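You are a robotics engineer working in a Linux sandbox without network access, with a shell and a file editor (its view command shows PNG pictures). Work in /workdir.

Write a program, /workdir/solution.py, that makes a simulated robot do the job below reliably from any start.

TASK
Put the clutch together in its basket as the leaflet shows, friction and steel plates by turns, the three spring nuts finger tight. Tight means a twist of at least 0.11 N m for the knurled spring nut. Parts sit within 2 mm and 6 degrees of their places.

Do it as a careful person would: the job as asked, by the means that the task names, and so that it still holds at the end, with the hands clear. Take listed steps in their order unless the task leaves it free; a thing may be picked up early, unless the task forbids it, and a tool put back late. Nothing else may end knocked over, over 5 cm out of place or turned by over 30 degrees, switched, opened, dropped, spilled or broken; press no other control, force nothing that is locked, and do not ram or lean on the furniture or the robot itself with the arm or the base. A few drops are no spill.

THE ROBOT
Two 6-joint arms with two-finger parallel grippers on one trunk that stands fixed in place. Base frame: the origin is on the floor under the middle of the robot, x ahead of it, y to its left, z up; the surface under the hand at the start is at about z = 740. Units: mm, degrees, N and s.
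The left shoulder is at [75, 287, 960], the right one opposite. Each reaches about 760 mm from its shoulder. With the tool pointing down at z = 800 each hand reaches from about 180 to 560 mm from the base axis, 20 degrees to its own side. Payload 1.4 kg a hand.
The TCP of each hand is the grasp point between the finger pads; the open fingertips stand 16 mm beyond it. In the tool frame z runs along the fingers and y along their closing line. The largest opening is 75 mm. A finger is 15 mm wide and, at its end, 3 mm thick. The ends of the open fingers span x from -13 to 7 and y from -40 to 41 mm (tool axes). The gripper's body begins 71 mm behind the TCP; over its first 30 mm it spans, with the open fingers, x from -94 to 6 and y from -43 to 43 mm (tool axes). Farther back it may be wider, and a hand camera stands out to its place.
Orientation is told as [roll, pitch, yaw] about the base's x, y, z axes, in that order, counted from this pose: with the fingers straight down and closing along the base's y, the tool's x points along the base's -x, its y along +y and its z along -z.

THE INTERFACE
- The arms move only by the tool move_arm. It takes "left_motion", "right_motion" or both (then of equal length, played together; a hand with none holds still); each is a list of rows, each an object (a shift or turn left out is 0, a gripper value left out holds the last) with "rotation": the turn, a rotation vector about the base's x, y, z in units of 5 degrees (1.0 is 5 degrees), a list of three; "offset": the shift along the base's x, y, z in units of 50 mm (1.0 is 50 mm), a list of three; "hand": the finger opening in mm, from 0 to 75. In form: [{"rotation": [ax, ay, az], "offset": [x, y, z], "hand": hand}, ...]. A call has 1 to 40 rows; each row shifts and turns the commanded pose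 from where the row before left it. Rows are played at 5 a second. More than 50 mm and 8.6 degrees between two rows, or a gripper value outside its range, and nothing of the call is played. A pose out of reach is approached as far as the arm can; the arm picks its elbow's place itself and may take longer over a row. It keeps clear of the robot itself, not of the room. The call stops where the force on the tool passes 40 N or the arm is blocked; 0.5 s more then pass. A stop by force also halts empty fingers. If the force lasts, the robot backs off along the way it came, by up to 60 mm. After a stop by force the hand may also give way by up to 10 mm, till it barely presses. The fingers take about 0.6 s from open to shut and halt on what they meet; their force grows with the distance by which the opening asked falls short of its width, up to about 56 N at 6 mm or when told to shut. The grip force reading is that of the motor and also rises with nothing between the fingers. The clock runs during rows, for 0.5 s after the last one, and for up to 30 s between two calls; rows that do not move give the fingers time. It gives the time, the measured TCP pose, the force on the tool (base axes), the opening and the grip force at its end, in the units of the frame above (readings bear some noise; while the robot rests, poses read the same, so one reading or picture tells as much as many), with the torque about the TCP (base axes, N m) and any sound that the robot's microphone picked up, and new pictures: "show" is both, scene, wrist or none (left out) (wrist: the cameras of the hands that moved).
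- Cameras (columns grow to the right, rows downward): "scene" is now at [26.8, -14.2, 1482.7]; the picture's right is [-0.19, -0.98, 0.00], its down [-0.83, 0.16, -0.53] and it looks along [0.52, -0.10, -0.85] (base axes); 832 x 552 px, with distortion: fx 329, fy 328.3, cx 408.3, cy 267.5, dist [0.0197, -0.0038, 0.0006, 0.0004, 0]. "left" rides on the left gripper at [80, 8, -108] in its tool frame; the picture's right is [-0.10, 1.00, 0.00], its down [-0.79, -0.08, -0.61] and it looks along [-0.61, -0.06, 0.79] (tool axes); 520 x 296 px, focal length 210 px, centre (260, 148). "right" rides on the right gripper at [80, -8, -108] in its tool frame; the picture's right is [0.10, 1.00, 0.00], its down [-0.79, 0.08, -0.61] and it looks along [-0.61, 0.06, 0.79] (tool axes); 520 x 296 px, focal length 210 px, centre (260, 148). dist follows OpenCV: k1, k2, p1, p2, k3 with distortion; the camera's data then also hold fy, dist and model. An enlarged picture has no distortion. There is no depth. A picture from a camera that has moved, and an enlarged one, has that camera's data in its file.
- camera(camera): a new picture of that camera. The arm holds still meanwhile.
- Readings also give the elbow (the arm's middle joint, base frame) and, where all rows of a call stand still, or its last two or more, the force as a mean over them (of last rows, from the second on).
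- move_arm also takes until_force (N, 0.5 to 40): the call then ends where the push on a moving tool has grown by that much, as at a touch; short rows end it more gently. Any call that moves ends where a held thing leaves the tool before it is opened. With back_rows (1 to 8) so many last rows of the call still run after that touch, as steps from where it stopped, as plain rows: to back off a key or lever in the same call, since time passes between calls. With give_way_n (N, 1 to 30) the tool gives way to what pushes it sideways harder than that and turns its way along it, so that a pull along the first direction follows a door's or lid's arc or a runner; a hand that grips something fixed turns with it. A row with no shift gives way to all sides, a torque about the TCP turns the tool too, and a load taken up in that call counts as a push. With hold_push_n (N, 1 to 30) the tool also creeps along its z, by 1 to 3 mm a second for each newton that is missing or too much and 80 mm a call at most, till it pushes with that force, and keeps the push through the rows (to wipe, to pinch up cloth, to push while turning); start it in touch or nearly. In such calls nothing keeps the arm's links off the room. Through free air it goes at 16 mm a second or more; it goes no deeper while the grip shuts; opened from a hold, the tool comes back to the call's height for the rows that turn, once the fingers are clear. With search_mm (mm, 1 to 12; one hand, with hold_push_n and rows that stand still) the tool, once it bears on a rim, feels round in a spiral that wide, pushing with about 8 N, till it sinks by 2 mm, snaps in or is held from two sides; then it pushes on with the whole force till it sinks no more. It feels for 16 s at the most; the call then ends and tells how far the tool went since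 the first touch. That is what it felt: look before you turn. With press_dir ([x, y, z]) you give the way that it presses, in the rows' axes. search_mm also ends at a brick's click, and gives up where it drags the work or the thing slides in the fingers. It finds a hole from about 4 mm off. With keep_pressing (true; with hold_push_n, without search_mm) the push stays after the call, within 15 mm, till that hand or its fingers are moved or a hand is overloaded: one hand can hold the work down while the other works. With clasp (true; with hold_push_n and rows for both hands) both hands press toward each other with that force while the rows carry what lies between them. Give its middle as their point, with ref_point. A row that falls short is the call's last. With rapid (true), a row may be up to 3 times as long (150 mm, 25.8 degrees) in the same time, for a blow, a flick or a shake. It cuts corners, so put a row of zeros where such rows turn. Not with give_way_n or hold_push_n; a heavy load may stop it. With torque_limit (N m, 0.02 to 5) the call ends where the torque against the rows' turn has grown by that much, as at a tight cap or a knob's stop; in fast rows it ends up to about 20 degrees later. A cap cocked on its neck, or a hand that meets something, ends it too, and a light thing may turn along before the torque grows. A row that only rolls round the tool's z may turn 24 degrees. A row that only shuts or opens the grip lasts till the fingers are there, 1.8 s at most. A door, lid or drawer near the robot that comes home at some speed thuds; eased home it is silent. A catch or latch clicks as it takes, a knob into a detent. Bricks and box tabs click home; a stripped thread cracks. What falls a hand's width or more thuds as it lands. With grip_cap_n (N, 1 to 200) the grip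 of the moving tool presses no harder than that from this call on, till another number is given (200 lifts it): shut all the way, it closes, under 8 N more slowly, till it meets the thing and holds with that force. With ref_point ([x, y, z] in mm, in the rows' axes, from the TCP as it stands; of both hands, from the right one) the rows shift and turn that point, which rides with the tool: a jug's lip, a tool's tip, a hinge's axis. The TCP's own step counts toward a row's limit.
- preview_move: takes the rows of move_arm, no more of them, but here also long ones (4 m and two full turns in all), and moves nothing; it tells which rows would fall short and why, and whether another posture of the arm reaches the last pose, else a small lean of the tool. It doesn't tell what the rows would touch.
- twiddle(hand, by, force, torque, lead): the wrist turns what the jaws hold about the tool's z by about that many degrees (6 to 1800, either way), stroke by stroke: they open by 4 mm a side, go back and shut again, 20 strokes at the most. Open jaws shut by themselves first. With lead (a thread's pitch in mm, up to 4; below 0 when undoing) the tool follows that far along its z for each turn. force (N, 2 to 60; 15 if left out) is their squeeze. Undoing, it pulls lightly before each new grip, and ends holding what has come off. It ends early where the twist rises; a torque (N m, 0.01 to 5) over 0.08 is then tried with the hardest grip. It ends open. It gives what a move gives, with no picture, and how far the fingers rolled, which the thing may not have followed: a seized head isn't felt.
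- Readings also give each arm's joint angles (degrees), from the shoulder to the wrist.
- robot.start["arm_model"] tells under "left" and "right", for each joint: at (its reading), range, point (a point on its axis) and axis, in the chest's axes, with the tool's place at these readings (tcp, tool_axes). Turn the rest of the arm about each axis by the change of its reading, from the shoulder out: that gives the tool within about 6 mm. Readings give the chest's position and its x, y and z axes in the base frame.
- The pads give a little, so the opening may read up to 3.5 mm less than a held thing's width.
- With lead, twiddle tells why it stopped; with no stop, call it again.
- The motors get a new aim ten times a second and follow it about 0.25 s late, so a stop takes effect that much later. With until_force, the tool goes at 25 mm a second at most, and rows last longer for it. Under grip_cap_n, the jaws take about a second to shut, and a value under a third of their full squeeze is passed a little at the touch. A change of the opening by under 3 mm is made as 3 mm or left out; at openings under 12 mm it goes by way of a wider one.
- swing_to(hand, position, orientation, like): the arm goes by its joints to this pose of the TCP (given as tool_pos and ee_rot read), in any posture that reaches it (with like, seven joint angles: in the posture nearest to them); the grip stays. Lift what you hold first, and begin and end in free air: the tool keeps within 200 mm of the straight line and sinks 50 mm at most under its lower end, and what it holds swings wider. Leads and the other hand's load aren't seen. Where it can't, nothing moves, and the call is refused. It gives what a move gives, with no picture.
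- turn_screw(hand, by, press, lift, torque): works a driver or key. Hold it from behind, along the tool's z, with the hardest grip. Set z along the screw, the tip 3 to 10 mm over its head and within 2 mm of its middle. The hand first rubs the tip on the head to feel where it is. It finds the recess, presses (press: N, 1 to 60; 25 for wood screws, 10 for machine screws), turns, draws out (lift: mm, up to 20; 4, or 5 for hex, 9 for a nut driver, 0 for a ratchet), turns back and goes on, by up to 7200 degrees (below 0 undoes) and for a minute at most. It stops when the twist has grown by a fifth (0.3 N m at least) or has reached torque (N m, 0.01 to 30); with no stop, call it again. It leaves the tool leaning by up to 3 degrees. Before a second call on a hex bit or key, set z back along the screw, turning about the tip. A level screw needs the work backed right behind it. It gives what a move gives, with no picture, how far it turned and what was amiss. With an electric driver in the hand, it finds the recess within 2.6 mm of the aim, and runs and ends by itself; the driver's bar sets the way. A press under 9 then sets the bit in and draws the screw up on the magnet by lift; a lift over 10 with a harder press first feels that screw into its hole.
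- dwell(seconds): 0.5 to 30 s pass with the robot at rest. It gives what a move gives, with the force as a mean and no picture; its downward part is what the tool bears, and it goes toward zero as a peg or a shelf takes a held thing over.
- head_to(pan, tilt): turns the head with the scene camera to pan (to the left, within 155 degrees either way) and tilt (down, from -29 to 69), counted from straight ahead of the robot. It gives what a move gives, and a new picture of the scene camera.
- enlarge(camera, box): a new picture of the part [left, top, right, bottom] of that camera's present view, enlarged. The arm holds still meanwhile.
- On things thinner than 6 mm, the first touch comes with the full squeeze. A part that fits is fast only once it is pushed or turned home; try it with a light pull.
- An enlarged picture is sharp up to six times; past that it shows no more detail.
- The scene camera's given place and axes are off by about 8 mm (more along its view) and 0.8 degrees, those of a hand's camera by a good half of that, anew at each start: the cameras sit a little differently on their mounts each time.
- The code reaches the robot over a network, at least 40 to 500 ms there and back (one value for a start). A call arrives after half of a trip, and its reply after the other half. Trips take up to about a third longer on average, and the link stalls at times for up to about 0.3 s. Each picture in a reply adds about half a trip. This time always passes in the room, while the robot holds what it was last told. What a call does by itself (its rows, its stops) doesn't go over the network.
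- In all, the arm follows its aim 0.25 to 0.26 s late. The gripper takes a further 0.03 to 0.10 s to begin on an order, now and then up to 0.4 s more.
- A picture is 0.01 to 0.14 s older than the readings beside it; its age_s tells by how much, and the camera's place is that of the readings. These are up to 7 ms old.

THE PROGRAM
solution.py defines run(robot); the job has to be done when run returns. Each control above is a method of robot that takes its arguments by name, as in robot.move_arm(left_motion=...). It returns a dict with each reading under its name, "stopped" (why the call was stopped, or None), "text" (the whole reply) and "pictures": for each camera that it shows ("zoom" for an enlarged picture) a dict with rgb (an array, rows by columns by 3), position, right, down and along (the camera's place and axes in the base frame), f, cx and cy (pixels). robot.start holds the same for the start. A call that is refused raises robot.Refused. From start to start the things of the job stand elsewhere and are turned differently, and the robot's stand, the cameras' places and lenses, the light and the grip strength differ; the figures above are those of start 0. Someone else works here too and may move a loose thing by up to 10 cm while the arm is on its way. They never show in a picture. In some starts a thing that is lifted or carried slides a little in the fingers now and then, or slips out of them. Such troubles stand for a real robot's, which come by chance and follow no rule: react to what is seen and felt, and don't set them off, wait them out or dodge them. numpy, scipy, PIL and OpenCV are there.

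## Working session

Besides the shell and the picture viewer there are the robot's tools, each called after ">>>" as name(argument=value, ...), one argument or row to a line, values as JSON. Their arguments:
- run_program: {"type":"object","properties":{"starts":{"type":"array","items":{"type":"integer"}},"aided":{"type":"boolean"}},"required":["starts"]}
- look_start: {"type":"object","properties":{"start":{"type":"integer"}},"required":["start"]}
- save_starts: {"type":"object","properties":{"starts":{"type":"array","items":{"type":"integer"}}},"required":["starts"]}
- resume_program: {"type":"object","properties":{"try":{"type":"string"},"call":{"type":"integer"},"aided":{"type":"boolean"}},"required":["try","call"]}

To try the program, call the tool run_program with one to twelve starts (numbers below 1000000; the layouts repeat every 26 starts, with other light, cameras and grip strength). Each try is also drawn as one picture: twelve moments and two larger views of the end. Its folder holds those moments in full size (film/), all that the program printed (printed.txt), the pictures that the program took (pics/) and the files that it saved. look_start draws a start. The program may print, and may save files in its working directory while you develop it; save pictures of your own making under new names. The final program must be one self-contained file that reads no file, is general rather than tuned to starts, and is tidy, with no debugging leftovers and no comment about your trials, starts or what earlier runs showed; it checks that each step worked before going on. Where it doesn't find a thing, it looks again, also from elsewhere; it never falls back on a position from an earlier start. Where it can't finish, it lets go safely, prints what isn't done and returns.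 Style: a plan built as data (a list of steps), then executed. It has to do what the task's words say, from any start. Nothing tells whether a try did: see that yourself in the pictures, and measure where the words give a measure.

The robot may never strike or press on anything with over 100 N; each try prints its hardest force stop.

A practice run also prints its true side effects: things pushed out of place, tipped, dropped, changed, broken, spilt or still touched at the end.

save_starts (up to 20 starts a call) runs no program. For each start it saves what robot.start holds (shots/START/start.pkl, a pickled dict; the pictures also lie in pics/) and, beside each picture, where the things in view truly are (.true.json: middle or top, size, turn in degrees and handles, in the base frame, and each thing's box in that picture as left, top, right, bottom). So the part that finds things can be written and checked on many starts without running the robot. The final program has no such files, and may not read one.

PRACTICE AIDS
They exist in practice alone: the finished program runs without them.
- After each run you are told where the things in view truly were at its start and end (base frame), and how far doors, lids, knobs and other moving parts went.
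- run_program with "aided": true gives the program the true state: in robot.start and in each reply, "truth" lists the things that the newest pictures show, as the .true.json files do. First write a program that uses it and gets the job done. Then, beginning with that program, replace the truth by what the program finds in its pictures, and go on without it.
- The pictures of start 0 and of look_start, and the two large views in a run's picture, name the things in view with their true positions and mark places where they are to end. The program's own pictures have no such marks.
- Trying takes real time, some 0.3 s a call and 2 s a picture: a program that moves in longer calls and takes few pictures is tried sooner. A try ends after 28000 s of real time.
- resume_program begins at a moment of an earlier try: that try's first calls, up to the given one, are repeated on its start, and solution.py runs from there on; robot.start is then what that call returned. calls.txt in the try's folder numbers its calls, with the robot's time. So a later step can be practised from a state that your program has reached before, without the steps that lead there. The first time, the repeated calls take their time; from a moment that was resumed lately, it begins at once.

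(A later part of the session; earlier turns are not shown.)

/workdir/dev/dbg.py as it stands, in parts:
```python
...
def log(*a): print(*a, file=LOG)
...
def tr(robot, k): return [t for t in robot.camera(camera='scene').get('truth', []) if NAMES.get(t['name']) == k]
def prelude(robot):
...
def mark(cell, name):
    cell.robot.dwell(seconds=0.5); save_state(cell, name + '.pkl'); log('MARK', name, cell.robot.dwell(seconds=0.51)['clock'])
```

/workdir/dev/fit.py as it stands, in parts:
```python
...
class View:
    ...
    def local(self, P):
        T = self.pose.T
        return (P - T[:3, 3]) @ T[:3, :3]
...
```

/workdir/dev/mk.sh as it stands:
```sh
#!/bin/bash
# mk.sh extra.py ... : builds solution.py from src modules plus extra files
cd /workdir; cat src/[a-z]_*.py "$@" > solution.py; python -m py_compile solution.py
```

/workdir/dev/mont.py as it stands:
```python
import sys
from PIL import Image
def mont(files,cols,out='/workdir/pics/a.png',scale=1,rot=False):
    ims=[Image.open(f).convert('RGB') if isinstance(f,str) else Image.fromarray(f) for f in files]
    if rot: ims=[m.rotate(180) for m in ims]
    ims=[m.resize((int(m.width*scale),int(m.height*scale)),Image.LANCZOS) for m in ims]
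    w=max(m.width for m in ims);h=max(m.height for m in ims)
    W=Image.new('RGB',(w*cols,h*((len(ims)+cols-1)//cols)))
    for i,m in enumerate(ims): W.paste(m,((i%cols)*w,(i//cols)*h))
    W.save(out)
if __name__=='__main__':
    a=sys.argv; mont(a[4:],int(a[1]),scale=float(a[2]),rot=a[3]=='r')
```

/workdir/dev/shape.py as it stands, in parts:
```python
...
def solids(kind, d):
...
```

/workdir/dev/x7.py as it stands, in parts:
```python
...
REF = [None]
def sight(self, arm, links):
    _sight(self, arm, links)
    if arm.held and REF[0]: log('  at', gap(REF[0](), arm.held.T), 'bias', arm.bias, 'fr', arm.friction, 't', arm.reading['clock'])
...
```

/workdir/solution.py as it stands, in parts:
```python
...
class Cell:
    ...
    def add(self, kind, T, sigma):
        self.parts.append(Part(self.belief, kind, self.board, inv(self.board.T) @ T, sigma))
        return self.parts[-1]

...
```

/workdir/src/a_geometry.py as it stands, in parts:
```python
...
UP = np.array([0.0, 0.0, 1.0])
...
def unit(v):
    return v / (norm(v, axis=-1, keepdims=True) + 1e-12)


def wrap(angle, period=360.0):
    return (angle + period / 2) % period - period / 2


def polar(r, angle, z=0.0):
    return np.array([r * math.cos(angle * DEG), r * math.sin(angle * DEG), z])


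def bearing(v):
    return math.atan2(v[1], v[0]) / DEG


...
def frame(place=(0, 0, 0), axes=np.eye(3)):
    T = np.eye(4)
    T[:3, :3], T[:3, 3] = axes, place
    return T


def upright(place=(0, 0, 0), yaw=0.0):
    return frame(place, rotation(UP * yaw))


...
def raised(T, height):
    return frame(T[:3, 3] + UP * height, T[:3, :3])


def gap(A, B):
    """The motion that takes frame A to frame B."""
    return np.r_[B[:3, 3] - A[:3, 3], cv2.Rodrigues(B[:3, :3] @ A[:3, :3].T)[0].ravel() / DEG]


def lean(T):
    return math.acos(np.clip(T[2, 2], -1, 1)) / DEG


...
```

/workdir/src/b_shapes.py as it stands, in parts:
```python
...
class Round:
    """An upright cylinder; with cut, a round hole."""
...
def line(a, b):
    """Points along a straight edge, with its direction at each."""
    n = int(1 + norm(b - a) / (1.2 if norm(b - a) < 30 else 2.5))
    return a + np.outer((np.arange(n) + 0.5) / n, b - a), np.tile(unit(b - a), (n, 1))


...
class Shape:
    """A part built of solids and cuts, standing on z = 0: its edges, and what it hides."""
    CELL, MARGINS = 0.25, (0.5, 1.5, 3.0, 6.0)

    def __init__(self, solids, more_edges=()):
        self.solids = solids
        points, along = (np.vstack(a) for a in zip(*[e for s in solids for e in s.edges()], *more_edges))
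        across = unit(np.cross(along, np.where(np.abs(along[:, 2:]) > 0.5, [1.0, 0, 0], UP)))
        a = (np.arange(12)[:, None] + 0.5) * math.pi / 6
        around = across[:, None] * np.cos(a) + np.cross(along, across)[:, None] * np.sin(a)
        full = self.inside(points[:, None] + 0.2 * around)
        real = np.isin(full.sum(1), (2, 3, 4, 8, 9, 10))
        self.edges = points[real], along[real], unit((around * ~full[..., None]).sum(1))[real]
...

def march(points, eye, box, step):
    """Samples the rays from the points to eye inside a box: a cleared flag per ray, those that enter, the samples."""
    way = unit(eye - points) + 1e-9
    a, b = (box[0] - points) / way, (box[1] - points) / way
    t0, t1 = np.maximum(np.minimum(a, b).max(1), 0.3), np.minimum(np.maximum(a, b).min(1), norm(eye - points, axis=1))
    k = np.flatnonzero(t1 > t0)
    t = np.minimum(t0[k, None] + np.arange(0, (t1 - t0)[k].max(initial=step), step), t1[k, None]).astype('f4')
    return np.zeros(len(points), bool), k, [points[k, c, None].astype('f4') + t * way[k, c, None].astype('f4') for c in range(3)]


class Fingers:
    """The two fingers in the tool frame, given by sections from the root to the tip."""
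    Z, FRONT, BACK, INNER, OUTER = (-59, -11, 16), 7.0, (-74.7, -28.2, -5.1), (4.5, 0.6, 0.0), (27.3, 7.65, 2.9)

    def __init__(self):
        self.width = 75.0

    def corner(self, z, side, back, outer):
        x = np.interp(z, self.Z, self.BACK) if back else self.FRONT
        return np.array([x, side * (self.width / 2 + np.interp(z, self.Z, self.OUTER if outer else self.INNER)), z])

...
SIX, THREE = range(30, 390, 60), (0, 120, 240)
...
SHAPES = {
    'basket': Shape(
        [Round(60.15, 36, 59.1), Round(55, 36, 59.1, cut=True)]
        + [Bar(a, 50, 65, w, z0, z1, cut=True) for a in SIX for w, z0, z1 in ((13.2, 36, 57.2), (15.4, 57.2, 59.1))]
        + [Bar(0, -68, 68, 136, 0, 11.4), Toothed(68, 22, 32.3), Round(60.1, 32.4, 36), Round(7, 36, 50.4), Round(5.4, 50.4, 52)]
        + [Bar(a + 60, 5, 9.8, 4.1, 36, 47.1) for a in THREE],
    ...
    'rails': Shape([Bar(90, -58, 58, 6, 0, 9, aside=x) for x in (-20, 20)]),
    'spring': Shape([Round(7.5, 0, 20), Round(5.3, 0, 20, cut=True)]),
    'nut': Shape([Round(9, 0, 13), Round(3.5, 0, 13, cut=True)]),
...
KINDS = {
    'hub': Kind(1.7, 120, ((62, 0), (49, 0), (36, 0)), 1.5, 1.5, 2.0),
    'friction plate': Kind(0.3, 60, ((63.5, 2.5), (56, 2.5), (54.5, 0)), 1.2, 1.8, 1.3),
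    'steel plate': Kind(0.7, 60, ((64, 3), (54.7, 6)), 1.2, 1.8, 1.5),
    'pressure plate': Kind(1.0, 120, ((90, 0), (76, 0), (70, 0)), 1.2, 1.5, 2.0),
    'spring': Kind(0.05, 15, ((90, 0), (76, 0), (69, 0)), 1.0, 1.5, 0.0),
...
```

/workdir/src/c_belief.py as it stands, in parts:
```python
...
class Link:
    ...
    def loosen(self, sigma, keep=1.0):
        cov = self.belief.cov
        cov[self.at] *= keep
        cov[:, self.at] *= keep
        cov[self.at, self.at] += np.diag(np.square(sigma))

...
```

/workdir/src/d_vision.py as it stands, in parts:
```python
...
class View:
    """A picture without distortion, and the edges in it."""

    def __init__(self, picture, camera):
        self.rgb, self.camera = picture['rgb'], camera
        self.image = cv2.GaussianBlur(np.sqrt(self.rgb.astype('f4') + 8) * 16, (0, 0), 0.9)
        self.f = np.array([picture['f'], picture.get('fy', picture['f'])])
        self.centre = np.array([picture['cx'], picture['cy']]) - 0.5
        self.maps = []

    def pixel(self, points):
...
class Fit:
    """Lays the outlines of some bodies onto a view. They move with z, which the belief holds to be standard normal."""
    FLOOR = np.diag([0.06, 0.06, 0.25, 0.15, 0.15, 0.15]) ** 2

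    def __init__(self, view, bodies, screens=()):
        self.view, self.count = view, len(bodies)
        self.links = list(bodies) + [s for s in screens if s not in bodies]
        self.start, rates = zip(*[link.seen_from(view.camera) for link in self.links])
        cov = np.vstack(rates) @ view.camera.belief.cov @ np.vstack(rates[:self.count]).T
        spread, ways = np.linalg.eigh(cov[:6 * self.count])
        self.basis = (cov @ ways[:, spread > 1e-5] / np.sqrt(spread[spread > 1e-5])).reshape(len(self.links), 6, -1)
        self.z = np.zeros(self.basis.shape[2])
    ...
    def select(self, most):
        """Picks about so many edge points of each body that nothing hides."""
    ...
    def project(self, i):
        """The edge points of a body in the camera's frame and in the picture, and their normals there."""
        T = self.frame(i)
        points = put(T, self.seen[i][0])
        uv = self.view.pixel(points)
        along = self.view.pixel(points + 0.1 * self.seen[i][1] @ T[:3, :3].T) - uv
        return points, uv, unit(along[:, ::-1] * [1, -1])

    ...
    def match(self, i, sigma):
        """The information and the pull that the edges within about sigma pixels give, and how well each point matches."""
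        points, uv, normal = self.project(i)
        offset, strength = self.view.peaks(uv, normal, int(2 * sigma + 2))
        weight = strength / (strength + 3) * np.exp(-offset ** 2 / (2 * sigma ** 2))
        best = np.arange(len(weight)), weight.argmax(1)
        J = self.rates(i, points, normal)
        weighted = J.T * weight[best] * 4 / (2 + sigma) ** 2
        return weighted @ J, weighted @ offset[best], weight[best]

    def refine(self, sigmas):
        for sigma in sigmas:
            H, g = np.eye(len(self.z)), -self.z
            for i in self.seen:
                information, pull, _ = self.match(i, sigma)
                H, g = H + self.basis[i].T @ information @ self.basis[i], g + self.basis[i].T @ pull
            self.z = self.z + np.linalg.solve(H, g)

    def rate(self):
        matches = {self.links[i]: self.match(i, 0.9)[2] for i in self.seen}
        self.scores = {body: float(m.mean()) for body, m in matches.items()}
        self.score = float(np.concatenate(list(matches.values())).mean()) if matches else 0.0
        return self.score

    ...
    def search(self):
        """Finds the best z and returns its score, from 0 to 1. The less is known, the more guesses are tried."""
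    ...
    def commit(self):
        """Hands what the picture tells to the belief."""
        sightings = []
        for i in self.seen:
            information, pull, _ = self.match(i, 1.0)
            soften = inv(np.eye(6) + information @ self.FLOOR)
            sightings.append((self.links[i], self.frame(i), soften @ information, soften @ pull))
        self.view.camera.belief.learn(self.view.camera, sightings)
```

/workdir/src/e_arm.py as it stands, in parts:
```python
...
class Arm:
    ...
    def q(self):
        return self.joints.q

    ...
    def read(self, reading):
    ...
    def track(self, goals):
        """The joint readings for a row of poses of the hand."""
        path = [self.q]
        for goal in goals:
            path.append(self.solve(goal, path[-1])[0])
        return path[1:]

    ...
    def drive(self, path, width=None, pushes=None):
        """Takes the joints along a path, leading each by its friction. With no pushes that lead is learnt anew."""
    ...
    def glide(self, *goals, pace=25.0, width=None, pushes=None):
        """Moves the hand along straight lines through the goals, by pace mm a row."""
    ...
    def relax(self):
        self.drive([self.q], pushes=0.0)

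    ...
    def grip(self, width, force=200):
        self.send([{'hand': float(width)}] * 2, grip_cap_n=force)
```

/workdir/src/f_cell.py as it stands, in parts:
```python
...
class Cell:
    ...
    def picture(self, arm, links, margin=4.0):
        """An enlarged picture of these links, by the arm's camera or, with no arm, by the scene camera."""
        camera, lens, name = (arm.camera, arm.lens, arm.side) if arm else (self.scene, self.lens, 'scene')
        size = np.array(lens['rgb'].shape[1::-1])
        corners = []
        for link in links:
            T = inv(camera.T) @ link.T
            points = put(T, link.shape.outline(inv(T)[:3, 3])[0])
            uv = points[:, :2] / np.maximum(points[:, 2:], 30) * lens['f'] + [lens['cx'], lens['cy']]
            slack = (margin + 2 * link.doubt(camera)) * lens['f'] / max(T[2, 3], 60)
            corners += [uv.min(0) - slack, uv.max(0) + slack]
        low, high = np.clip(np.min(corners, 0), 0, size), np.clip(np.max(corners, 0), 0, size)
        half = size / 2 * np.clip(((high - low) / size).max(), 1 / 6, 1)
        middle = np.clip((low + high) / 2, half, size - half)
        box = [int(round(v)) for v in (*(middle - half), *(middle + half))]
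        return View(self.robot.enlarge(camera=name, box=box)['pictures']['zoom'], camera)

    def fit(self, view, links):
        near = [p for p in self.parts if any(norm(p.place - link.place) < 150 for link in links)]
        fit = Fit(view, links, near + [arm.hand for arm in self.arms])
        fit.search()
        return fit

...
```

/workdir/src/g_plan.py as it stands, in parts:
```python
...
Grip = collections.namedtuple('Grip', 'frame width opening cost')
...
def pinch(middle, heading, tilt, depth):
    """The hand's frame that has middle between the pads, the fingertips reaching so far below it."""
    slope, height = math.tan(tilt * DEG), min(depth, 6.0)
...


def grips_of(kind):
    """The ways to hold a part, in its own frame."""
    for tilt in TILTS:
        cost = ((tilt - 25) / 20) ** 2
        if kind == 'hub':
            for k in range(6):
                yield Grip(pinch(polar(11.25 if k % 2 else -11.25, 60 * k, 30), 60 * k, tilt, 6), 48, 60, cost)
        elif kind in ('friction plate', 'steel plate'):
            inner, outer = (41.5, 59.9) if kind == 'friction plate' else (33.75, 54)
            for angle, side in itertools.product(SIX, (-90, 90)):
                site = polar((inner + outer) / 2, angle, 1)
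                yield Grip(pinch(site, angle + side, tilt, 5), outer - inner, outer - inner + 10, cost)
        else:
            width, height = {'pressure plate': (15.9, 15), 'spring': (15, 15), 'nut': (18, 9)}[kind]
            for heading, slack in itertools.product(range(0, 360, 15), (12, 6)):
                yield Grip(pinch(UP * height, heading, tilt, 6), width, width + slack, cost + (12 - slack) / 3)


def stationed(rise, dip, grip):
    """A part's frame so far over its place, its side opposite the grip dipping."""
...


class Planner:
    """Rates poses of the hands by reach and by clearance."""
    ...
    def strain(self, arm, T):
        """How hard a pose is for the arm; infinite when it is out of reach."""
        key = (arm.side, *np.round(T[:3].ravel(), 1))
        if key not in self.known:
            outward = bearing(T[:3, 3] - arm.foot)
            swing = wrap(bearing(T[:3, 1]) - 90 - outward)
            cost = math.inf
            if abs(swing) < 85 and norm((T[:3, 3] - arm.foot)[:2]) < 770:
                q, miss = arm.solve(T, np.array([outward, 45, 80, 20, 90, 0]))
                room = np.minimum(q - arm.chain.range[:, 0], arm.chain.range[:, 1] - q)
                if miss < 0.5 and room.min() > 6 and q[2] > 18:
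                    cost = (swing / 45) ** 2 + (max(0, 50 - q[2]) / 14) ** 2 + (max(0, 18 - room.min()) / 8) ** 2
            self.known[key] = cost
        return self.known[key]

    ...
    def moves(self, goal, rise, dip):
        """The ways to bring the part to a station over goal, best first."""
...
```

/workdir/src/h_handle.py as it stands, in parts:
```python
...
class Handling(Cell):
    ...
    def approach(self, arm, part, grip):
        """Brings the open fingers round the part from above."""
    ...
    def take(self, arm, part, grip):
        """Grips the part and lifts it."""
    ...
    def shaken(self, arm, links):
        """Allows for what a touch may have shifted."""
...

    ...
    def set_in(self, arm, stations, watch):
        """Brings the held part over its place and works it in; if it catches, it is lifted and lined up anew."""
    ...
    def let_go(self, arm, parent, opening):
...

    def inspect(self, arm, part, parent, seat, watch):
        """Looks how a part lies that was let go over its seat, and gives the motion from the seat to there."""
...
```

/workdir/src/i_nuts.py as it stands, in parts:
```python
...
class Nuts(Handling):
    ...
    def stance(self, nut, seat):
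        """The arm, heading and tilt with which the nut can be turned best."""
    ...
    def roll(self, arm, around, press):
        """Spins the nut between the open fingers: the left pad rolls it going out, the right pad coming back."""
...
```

View /workdir/pics/a.png

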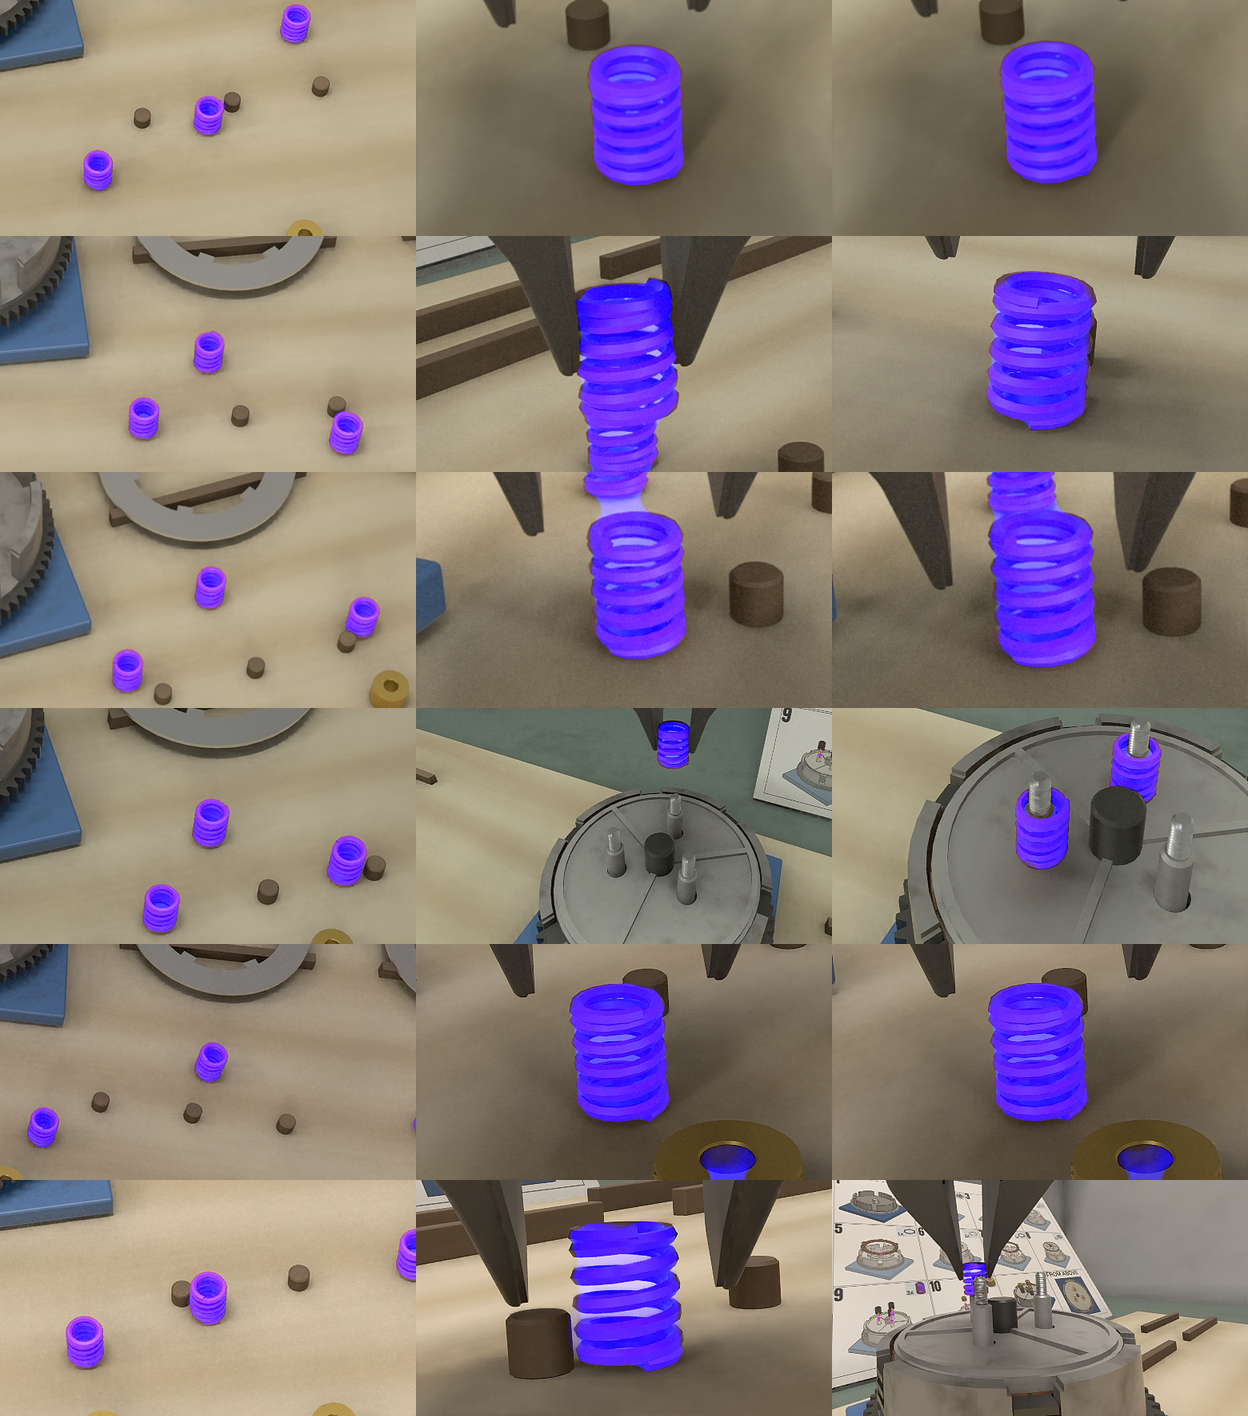

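```bash
cd /workdir && python - <<'E'
import re
def sub(f,a,b,cnt=1):
    s=open(f).read(); assert a in s,(f,a); open(f,'w').write(s.replace(a,b,cnt))
sub('src/b_shapes.py','''    CELL, MARGINS = 0.25, (0.5, 1.5, 3.0, 6.0)
''','''    CELL, MARGINS = 0.25, (0.5, 1.5, 3.0, 6.0)
    VAGUENESS = (0.06, 0.06, 0.25, 0.15, 0.15, 0.15)
''')
sub('src/b_shapes.py','''def march(points''','''class Coil(Shape):
    """A spring, of which only the silhouette is fitted."""
    VAGUENESS, WIRE = (0.15, 0.15, 4.0, 1.5, 1.5, 1.5), 1.1

    def outline(self, eye):
        r, (low, high) = self.solids[0].r - 0.2 - self.WIRE, (self.WIRE, self.height - self.WIRE)
        points, along = Round(r, 0, 0).edges()[0]
        normal = unit(np.cross(along, eye - UP * self.height / 2))
        normal *= np.sign((normal * points).sum(1, keepdims=True))
        edges = [(points + UP * np.where(normal[:, 2:] > 0, high, low) + self.WIRE * normal, along)]
        for side in (-90, 90):
            edges.append(line(*[polar(r + self.WIRE, bearing(eye) + side, z) for z in (low, high)]))
        points, along = (np.vstack(a) for a in zip(*edges))
        return points, along, 0 * points


def march(points''')
sub('src/b_shapes.py',"'spring': Shape([Round(7.5, 0, 20)","'spring': Coil([Round(7.5, 0, 20)")
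sub('src/b_shapes.py','''    Z, FRONT, BACK''','''    VAGUENESS = Shape.VAGUENESS
    Z, FRONT, BACK''')
sub('src/d_vision.py','''    def __init__(self, picture, camera):
        self.rgb, self.camera = picture['rgb'], camera
        self.image = cv2.GaussianBlur(np.sqrt(self.rgb.astype('f4') + 8) * 16, (0, 0), 0.9)
        self.f = np.array([picture['f'], picture.get('fy', picture['f'])])
        self.centre = np.array([picture['cx'], picture['cy']]) - 0.5
        self.maps = []
''','''    def __init__(self, rgb, f, centre, camera):
        self.rgb, self.f, self.centre, self.camera, self.maps = rgb, f, centre, camera, []
        self.image = cv2.GaussianBlur(np.sqrt(rgb.astype('f4') + 8) * 16, (0, 0), 0.9)

    def reds(self, depth):
        """The view with only its red things, as filled patches, at three pixels a mm or less at that depth."""
        scale = min(1.0, 3 * depth / self.f[0])
        rgb = cv2.resize(self.rgb, None, fx=scale, fy=scale, interpolation=cv2.INTER_AREA).astype('f4')
        red = np.clip(((rgb[..., 0] - rgb[..., 1:].max(2)) / (rgb.sum(2) + 12) - 0.17) / 0.16, 0, 1)
        size = int(2.8 * scale * self.f[0] / depth) * 2 + 1
        red = cv2.morphologyEx(red, cv2.MORPH_CLOSE, cv2.getStructuringElement(cv2.MORPH_ELLIPSE, (size, size)))
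        return View(np.dstack([200 * red ** 2] * 3), self.f * scale, (self.centre + 0.5) * scale - 0.5, self.camera)
''')
sub('src/d_vision.py','''    FLOOR = np.diag([0.06, 0.06, 0.25, 0.15, 0.15, 0.15]) ** 2
''','')
sub('src/d_vision.py','''        return weighted @ J, weighted @ offset[best], weight[best]''','''        soften = inv(np.eye(6) + weighted @ J @ np.diag(self.links[i].shape.VAGUENESS) ** 2)
        return weighted @ J, weighted @ offset[best], weight[best], soften''')
sub('src/d_vision.py','''information, pull, _ = self.match(i, sigma)''','''information, pull = self.match(i, sigma)[:2]''')
sub('src/d_vision.py','''            information, pull, _ = self.match(i, 1.0)
            soften = inv(np.eye(6) + information @ self.FLOOR)
''','''            information, pull, _, soften = self.match(i, 1.0)
''')
sub('src/f_cell.py','''        return View(self.robot.enlarge(camera=name, box=box)['pictures']['zoom'], camera)
''','''        shot = self.robot.enlarge(camera=name, box=box)['pictures']['zoom']
        return View(shot['rgb'], np.array([shot['f'], shot.get('fy', shot['f'])]), np.array([shot['cx'], shot['cy']]) - 0.5, camera)
''')
sub('src/f_cell.py','''        fit = Fit(view, links, near''','''        if isinstance(links[0].shape, Coil):
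            view = view.reds(norm(links[0].place - view.camera.place))
        fit = Fit(view, links, near''')
E
cat > dev/refit.py <<'E'
exec(open('/workdir/dev/off.py').read())
class L:
    def __init__(s,kind,w):
        s.kind=kind; s.shape=SHAPES[kind] if kind!='fingers' else Fingers()
        if kind=='fingers': s.shape.width=w
def refit(f,search=True):
    v=View(cv2.imdecode(f['jpg'],1),f['f'],f['centre'],None); raw=v
    if f['kinds'][0]=='spring': v=v.reds(norm(f['start'][0][:3,3]))
    F=Fit.__new__(Fit); F.view=v; F.count=f['count']; F.links=[L(k,w) for k,w in zip(f['kinds'],f['widths'])]
    F.start=f['start']; F.basis=f['basis']; F.z=0*f['z']; F.seen={}
    if search: F.search()
    else: F.z=f['z']; F.select(300); F.rate()
    F.raw=raw
    return F
def over(F,raw=True):
    v=F.view; F.view=F.raw if raw else v
    im=(255*(F.view.rgb/255.)**.65).astype('u1')
    for i in F.seen:
        for u,w in np.round(F.project(i)[1]).astype(int): im[max(w-1,0):w+1,max(u-1,0):u+1]=(0,255,255)
    F.view=v
    return im[::-1,::-1] if im.shape[1]==520 else im[128:424,156:676]
E
cat > dev/sp3.py <<'E'
exec(open('/workdir/dev/refit.py').read())
ims=[]
for n in (0,1,3,4,5,8):
    S=[f for f in pickle.load(open(f'/workdir/runs/018_start{n}/fits.pkl','rb')) if f['kinds'][0]=='spring']
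    R=[refit(f) for f in S]
    print(n,' '.join('%.2f/%.1f'%(r.score,norm(r.z)) for r in R))
    ims+=[over(r) for r in R[:1]+R[3:4]+R[-1:]]
mont(ims,3,scale=.8)
E
python dev/sp3.py
```

```text
0 0.71/0.4 0.66/2.4 0.66/0.9 0.67/1.1 0.67/1.1 0.66/0.9
1 0.79/0.4 0.68/0.8 0.68/1.3 0.48/0.8 0.34/0.3 0.76/3.8 0.72/0.9 0.64/2.0 0.71/1.4 0.64/0.6 0.49/1.4 0.53/0.6 0.61/0.9 0.60/1.3 0.60/1.4 0.09/0.1 0.05/1.4 0.76/1.0 0.72/0.7 0.75/0.6 0.72/0.8 0.74/1.1
3 0.86/0.4 0.76/1.1 0.62/1.4 0.73/2.0 0.70/1.0 0.77/2.0 0.69/0.4 0.45/1.9 0.76/1.9 0.69/0.3
4 0.70/0.4 0.63/1.4 0.65/0.6 0.53/1.1 0.54/1.7 0.44/1.2 0.45/1.4 0.46/1.6 0.45/1.1 0.88/0.9 0.88/5.6 0.61/1.2 0.64/0.8 0.56/1.8 0.39/1.6 0.45/0.8 0.45/0.7 0.51/1.2 0.81/4.1 0.84/8.5
5 0.86/0.3 0.70/1.2 0.68/0.9 0.69/1.0 0.69/1.0
8 0.69/0.2 0.67/1.2 0.71/1.0 0.61/1.1 0.73/1.1 0.77/0.6 0.75/1.2 0.80/0.7 0.77/0.9 0.79/1.1 0.80/1.0
```

View /workdir/pics/a.png

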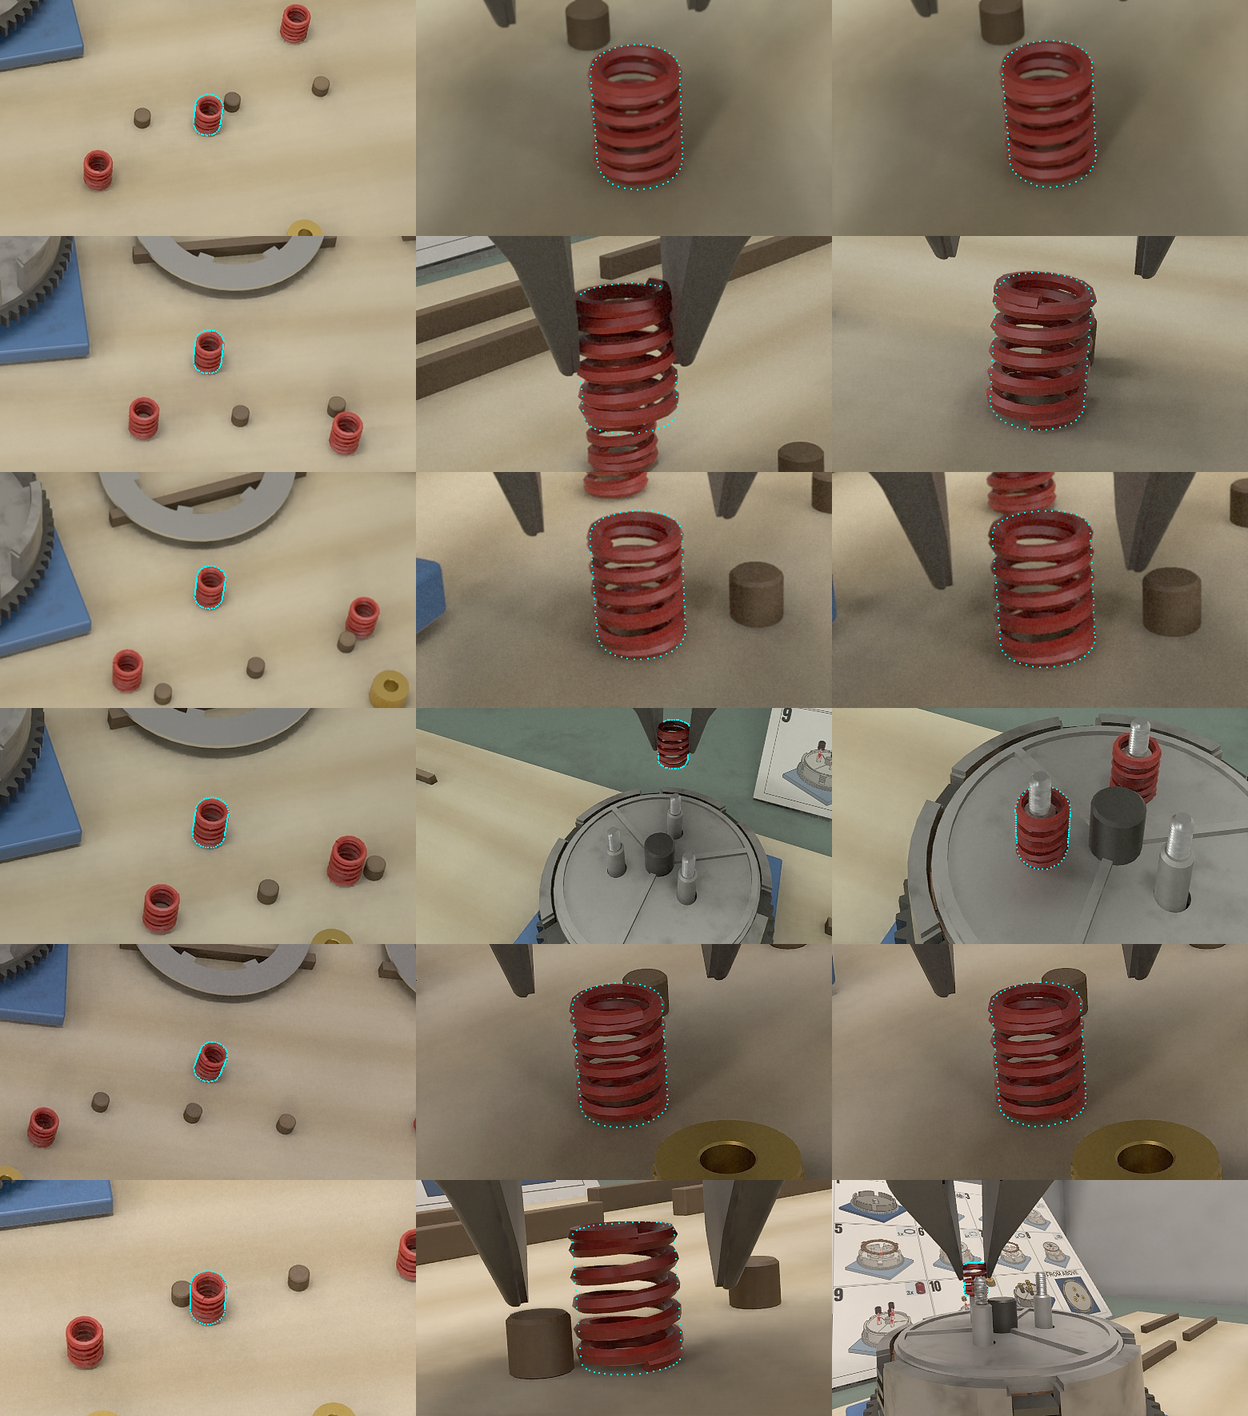

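```bash
cd /workdir && python - <<'E'
def sub(f,a,b,cnt=1):
    s=open(f).read(); assert a in s,(f,a); open(f,'w').write(s.replace(a,b,cnt))
sub('src/b_shapes.py',"(self.WIRE, self.height - self.WIRE)","(self.WIRE + 0.5, self.height - self.WIRE)")
sub('src/g_plan.py',"'spring': (15, 15)","'spring': (15, 16.5)")
sub('src/g_plan.py',"q[2] > 18","q[2] > 27")
E
cat > dev/x8.py <<'E'
RECORD = False
def run(robot):
    global Handling
    Handling = Nuts
    cell, basket = prelude(robot)
    hub = [p for p in cell.parts if p.kind == 'hub'][0]
    seq = [('hub', basket, [0, 0, 36]), ('pressure plate', hub, [0, 0, 18.3])] + [('spring', hub, polar(22.5, a, 22.4)) for a in THREE] + [('nut', hub, polar(22.5, a, 38.3)) for a in THREE[:1]]
    done = []
    def true(k): return [(t['centre'], t['yaw'], t['tilt']) for t in tr(robot, k)]
    for k, parent, pos in seq:
        mark(cell, 'step%d' % len(done))
        kind = KINDS[k]; watch = [basket] + done[:1]
        base = (inv(basket.T) @ parent.T @ frame(pos))[2, 3]
        found = [(p, m) for p in cell.parts if p.kind == k and p not in done for m in Planner(cell, p).moves(parent.T @ frame(pos), kind.stations[-1][0] - base, kind.stations[-1][1])[:1]]
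        if not found: log('NO MOVE'); return
        part, m = min(found, key=lambda x: x[1].cost)
        arm = m.arm; seat = upright(pos, m.turn)
        log('=====', k, arm.side, '%.1f' % m.cost, 'tilt %.0f' % (180 - lean(m.grip.frame)), arm.reading['clock'])
        stations = [lambda z=z, dip=dip: parent.T @ seat @ stationed(z - base, dip, m.grip) for z, dip in kind.stations]
        REF[0] = None
        cell.take(arm, part, m.grip)
        log('in hand', gap(inv(m.grip.frame), part.local), arm.width, 'bias', arm.bias)
        REF[0] = stations[-1]
        ok = cell.set_in(arm, stations, watch)
        log('SET', k, ok, gap(stations[-1](), part.T), 'in hand', gap(inv(m.grip.frame), part.local), 'elbow %.0f' % arm.q[2])
        if not ok: return
        if k == 'nut':
            T = arm.hand.T; p = part.place
            arm.drive(arm.track([upright(p, -a) @ frame(-p) @ T for a in np.linspace(0, 25, 6)]), pushes=-UP * 2)
        cell.let_go(arm, parent, m.grip.width + 4)
        arm.glide(raised(arm.hand.T, 45), pace=8)
        e = cell.inspect(arm, part, parent, seat, watch)
        log('RESULT', k, e, [t for t in true(k) if t[0][2] > 780])
        done.append(part)
    mark(cell, 'nutset')
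    nut = done[-1]
    cost, arm, heading, tilt = cell.stance(nut, hub.T @ seat); log('stance', cost, arm.side, heading, tilt)
    around = lambda turn: pinch(nut.place + UP * 8, heading + turn, tilt, 6)
    cell.approach(arm, nut, Grip(inv(nut.T) @ around(0), 18, cell.OPEN, 0))
    def look(tag):
        cell.shaken(arm, [hub]); nut.loosen([.2, .2, 1.2, .2, .2, 0]); cell.sight(arm, [nut, basket, hub])
        t = [t for t in robot.camera(camera=arm.side)['truth'] if 'nut' in t['name'] and t['centre'][2] > 790 or 'hub' in t['name']]
        log('LOOK', tag, gap(seat, nut.local)[:3], [(a['centre'], a['yaw'], a['tilt']) for a in t], 'hand', gap(around(0), arm.hand.T)[:3], 't', arm.reading['clock'])
        return nut.local[2, 3]
    def stroke(squeeze, press):
        now = wrap(bearing(arm.hand.T[:3, 1]) - bearing(around(0)[:3, 1]))
        arm.drive(arm.track(around(turn) for turn in np.linspace(now, 30, int(2 + (30 - now) / 7.5))))
        arm.grip(0, squeeze); w, g = arm.width, arm.reading[arm.side + '_gripper_force']
        path = arm.track(around(turn) for turn in np.linspace(30, -30, 10))
        arm.drive(path, pushes=-UP * press)
        log('  STROKE', squeeze, w, g, 'lag', path[-1] - arm.q, 'M', arm.reading[arm.side + '_moment'], 'F', arm.reading[arm.side + '_contact_force'])
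        arm.relax(); arm.grip(cell.OPEN)
    def mid(): arm.drive(arm.track([around(t) for t in np.linspace(-30, 0, 5)]))
    for i in range(4): stroke(15, 1.5); z = look('stroke')
    mid(); zs = [look('mid')]
    mark(cell, 'started')
    for i in range(16):
        press = (1.0, 1.0, 2.0, 2.0, 3.0, 3.0)[i] if i < 6 else 2.5
        cell.roll(arm, around, press); zs.append(look('roll %.1f' % press))
        if i > 6 and zs[-3] - zs[-1] < 0.3: break
    mark(cell, 'rolled')
    for i in range(4): stroke(10, 0.5); z = look('stroke')
E
dev/mk.sh dev/dbg.py dev/x8.py
```

```text
(no output)
```

>>> run_program(
  starts=[3,1],
  aided=true,
)

```text
start 3: the program crashed; ended at 53 s after 35 calls; force stops 0; side effects: none; picture: runs/019_start3/film.png
truly, at the start (base frame, mm): clutch hub middle [600.0, 57.0, 775.0], turned 73.0 degrees; friction plate middle [530.0, 205.0, 760.0], turned -90.0 degrees; steel clutch plate middle [530.0, -255.0, 759.0], turned -90.0 degrees; friction plate middle [365.0, 205.0, 760.0], turned -90.0 degrees; steel clutch plate middle [530.0, -405.0, 759.0], turned -90.0 degrees; friction plate middle [365.0, 55.0, 760.0], turned -90.0 degrees; pressure plate middle [316.0, -392.0, 759.0], turned 11.0 degrees; clutch spring middle [415.0, -176.0, 759.0], turned 77.0 degrees; clutch spring middle [449.0, -233.0, 759.0], turned 26.0 degrees; clutch spring middle [408.0, -301.0, 759.0], turned -123.0 degrees; knurled spring nut middle [312.0, -193.0, 755.0], turned 170.0 degrees; knurled spring nut middle [355.0, -228.0, 755.0], turned 88.0 degrees; knurled spring nut middle [365.0, -298.0, 755.0], turned -4.0 degrees; clutch parts board middle [445.0, -100.0, 749.0], turned -90.0 degrees; clutch basket middle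 [515.0, -100.0, 778.0], turned -90.0 degrees; leaflet middle [749.0, -323.0, 873.0], turned -86.0 degrees
truly, at the end (base frame, mm): clutch hub middle [600.0, 57.0, 775.0], turned 73.0 degrees; friction plate middle [530.0, 205.0, 760.0], turned -90.0 degrees; steel clutch plate middle [530.0, -255.0, 759.0], turned -90.0 degrees; friction plate middle [365.0, 205.0, 760.0], turned -90.0 degrees; steel clutch plate middle [530.0, -405.0, 759.0], turned -90.0 degrees; friction plate middle [365.0, 55.0, 760.0], turned -90.0 degrees; pressure plate middle [316.0, -392.0, 759.0], turned 11.0 degrees; clutch spring middle [415.0, -176.0, 759.0], turned 77.0 degrees; clutch spring middle [449.0, -233.0, 759.0], turned 26.0 degrees; clutch spring middle [408.0, -301.0, 759.0], turned -123.0 degrees; knurled spring nut middle [312.0, -193.0, 755.0], turned 170.0 degrees; knurled spring nut middle [355.0, -228.0, 755.0], turned 88.0 degrees; knurled spring nut middle [365.0, -298.0, 755.0], turned -4.0 degrees
Traceback (most recent call last):
  File "solution.py", line 1288, in run
    REF[0] = None
    ^^^
NameError: name 'REF' is not defined

start 1: the program crashed; ended at 59 s after 35 calls; force stops 0; side effects: none; picture: runs/019_start1/film.png
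truly, at the start (base frame, mm): clutch hub middle [704.0, 169.0, 775.0], turned 11.0 degrees; friction plate middle [630.0, 305.0, 760.0], turned -90.0 degrees; steel clutch plate middle [630.0, -155.0, 759.0], turned -90.0 degrees; friction plate middle [465.0, 305.0, 760.0], turned -90.0 degrees; steel clutch plate middle [630.0, -305.0, 759.0], turned -90.0 degrees; friction plate middle [465.0, 155.0, 760.0], turned -90.0 degrees; pressure plate middle [404.0, -379.0, 759.0], turned 54.0 degrees; clutch spring middle [500.0, -90.0, 759.0], turned -90.0 degrees; clutch spring middle [537.0, -129.0, 759.0], turned -13.0 degrees; clutch spring middle [480.0, -190.0, 759.0], turned -172.0 degrees; knurled spring nut middle [405.0, -78.0, 755.0], turned -132.0 degrees; knurled spring nut middle [440.0, -116.0, 755.0], turned -94.0 degrees; knurled spring nut middle [424.0, -207.0, 755.0], turned 6.0 degrees; clutch parts board middle [545.0, 0.0, 749.0], turned -90.0 degrees; clutch basket middle [615.0, 0.0, 778.0], turned -90.0 degrees
truly, at the end (base frame, mm): clutch hub middle [704.0, 169.0, 775.0], turned 11.0 degrees; friction plate middle [630.0, 305.0, 760.0], turned -90.0 degrees; steel clutch plate middle [630.0, -155.0, 759.0], turned -90.0 degrees; friction plate middle [465.0, 305.0, 760.0], turned -90.0 degrees; steel clutch plate middle [630.0, -305.0, 759.0], turned -90.0 degrees; friction plate middle [465.0, 155.0, 760.0], turned -90.0 degrees; pressure plate middle [404.0, -379.0, 759.0], turned 54.0 degrees; clutch spring middle [500.0, -90.0, 759.0], turned -90.0 degrees; clutch spring middle [537.0, -129.0, 759.0], turned -13.0 degrees; clutch spring middle [480.0, -190.0, 759.0], turned -172.0 degrees; knurled spring nut middle [405.0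, -78.0, 755.0], turned -132.0 degrees; knurled spring nut middle [440.0, -116.0, 755.0], turned -94.0 degrees; knurled spring nut middle [424.0, -207.0, 755.0], turned 6.0 degrees
Traceback (most recent call last):
  File "solution.py", line 1288, in run
    REF[0] = None
    ^^^
NameError: name 'REF' is not defined
```

```bash
cd /workdir && sed -n '1,13p' dev/x7.py | sed -n '1,13p' >> dev/dbg.py && tail -14 dev/dbg.py | cut -c1-120 && dev/mk.sh dev/dbg.py dev/x8.py && python -m pyflakes solution.py 2>&1 | head
```

```text
    cell.robot.dwell(seconds=0.5); save_state(cell, name + '.pkl'); log('MARK', name, cell.robot.dwell(seconds=0.51)['cl
_feel = Arm.feel
def feel(self, goal, pivot, *a):
    log('  feel', gap(self.hand.T, goal), a); _feel(self, goal, pivot, *a)
Arm.feel = feel
_sight = Handling.sight
REF = [None]
def sight(self, arm, links):
    _sight(self, arm, links)
    if arm.held and REF[0]: log('  at', gap(REF[0](), arm.held.T), 'bias', arm.bias, 'fr', arm.friction, 't', arm.readin
Handling.sight = sight
def park(self, arm):
    side = np.sign(arm.foot[1]); T = frame([260, side * 470, BOARD + 240], tool_axes(side * 35, 0))
    if norm(arm.hand.place - T[:3, 3]) > 60: arm.travel(T, BOARD + 190)
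python3.13: No module named pyflakes
```

```bash
cd /workdir && echo 'Cell.park = park' >> dev/dbg.py && cat > dev/names.py <<'E'
"""Reports global names that are used but never defined, and definitions never used."""
import ast,builtins,sys
src=open(sys.argv[1] if len(sys.argv)>1 else '/workdir/solution.py').read(); t=ast.parse(src)
defined=set(dir(builtins))|{'__name__'}; used={}; attrs=set(); defs=[]
for n in ast.walk(t):
    if isinstance(n,(ast.FunctionDef,ast.ClassDef)): defined.add(n.name); defs.append(n.name)
    elif isinstance(n,ast.arg): defined.add(n.arg)
    elif isinstance(n,ast.alias): defined.add((n.asname or n.name).split('.')[0])
    elif isinstance(n,ast.ExceptHandler) and n.name: defined.add(n.name)
    elif isinstance(n,ast.Attribute): attrs.add(n.attr)
    elif isinstance(n,ast.Constant) and isinstance(n.value,str): attrs.add(n.value)
    elif isinstance(n,ast.Name):
        if isinstance(n.ctx,ast.Load): used.setdefault(n.id,n.lineno)
        else: defined.add(n.id)
print('undefined:',{k:v for k,v in used.items() if k not in defined})
if len(sys.argv)>2: print('unused:',[d for d in defs if d not in used and d not in attrs and not d.startswith('__')])
E
sed -i 's#python -m py_compile solution.py#python -m py_compile solution.py; python dev/names.py#' dev/mk.sh; dev/mk.sh dev/dbg.py dev/x8.py
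```

```text
undefined: {}
```

>>> run_program(
  starts=[3,1],
  aided=true,
)

```text
start 3: the program ran to its end; ended at 575 s after 350 calls; force stops 0; side effects: none; picture: runs/020_start3/film.png
truly, at the start (base frame, mm): clutch hub middle [600.0, 57.0, 775.0], turned 73.0 degrees; friction plate middle [530.0, 205.0, 760.0], turned -90.0 degrees; steel clutch plate middle [530.0, -255.0, 759.0], turned -90.0 degrees; friction plate middle [365.0, 205.0, 760.0], turned -90.0 degrees; steel clutch plate middle [530.0, -405.0, 759.0], turned -90.0 degrees; friction plate middle [365.0, 55.0, 760.0], turned -90.0 degrees; pressure plate middle [316.0, -392.0, 759.0], turned 11.0 degrees; clutch spring middle [415.0, -176.0, 759.0], turned 77.0 degrees; clutch spring middle [449.0, -233.0, 759.0], turned 26.0 degrees; clutch spring middle [408.0, -301.0, 759.0], turned -123.0 degrees; knurled spring nut middle [312.0, -193.0, 755.0], turned 170.0 degrees; knurled spring nut middle [355.0, -228.0, 755.0], turned 88.0 degrees; knurled spring nut middle [365.0, -298.0, 755.0], turned -4.0 degrees; clutch parts board middle [445.0, -100.0, 749.0], turned -90.0 degrees; clutch basket middle [515.0, -100.0, 778.0], turned -90.0 degrees; leaflet middle [749.0, -323.0, 873.0], turned -86.0 degrees
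truly, at the end (base frame, mm): clutch hub middle [515.0, -100.0, 811.0], turned 28.0 degrees; friction plate middle [530.0, 205.0, 760.0], turned -90.0 degrees; steel clutch plate middle [530.0, -255.0, 759.0], turned -90.0 degrees; friction plate middle [365.0, 205.0, 760.0], turned -90.0 degrees; steel clutch plate middle [530.0, -405.0, 759.0], turned -90.0 degrees; friction plate middle [365.0, 55.0, 760.0], turned -90.0 degrees; pressure plate middle [515.0, -100.0, 813.0], turned 27.0 degrees; clutch spring middle [503.0, -119.0, 817.0], turned 72.0 degrees; clutch spring middle [505.0, -81.0, 817.0], turned 39.0 degrees; clutch spring middle [537.0, -102.0, 817.0], turned -94.0 degrees; knurled spring nut middle [505.0, -80.0, 838.0], turned -34.0 degrees; knurled spring nut middle [355.0, -228.0, 755.0], turned 88.0 degrees; knurled spring nut middle [365.0, -298.0, 755.0], turned -4.0 degrees; clutch basket middle [515.0, -100.0, 778.0], turned -90.0 degrees; clutch parts board middle [445.0, -100.0, 749.0], turned -90.0 degrees; leaflet middle [749.0, -323.0, 873.0], turned -86.0 degrees

start 1: the program ran to its end; ended at 631 s after 361 calls; force stops 0; side effects: none; picture: runs/020_start1/film.png
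truly, at the start (base frame, mm): clutch hub middle [704.0, 169.0, 775.0], turned 11.0 degrees; friction plate middle [630.0, 305.0, 760.0], turned -90.0 degrees; steel clutch plate middle [630.0, -155.0, 759.0], turned -90.0 degrees; friction plate middle [465.0, 305.0, 760.0], turned -90.0 degrees; steel clutch plate middle [630.0, -305.0, 759.0], turned -90.0 degrees; friction plate middle [465.0, 155.0, 760.0], turned -90.0 degrees; pressure plate middle [404.0, -379.0, 759.0], turned 54.0 degrees; clutch spring middle [500.0, -90.0, 759.0], turned -90.0 degrees; clutch spring middle [537.0, -129.0, 759.0], turned -13.0 degrees; clutch spring middle [480.0, -190.0, 759.0], turned -172.0 degrees; knurled spring nut middle [405.0, -78.0, 755.0], turned -132.0 degrees; knurled spring nut middle [440.0, -116.0, 755.0], turned -94.0 degrees; knurled spring nut middle [424.0, -207.0, 755.0], turned 6.0 degrees; clutch parts board middle [545.0, 0.0, 749.0], turned -90.0 degrees; clutch basket middle [615.0, 0.0, 778.0], turned -90.0 degrees
truly, at the end (base frame, mm): clutch hub middle [615.0, 0.0, 811.0], turned 28.0 degrees; friction plate middle [630.0, 305.0, 760.0], turned -90.0 degrees; steel clutch plate middle [630.0, -155.0, 759.0], turned -90.0 degrees; friction plate middle [465.0, 305.0, 760.0], turned -90.0 degrees; steel clutch plate middle [630.0, -305.0, 759.0], turned -90.0 degrees; friction plate middle [465.0, 155.0, 760.0], turned -90.0 degrees; pressure plate middle [615.0, 0.0, 813.0], turned 148.0 degrees; clutch spring middle [604.0, 19.0, 817.0], turned -76.0 degrees; clutch spring middle [603.0, -19.0, 817.0], turned -2.0 degrees; clutch spring middle [637.0, -1.0, 817.0], turned -137.0 degrees; knurled spring nut middle [405.0, -78.0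, 755.0], turned -132.0 degrees; knurled spring nut middle [440.0, -116.0, 755.0], turned -94.0 degrees; knurled spring nut middle [604.0, 19.0, 838.0], turned -11.0 degrees; clutch basket middle [615.0, 0.0, 778.0], turned -90.0 degrees; clutch parts board middle [545.0, 0.0, 749.0], turned -90.0 degrees; leaflet middle [845.0, -207.0, 873.0], turned -85.0 degrees
```

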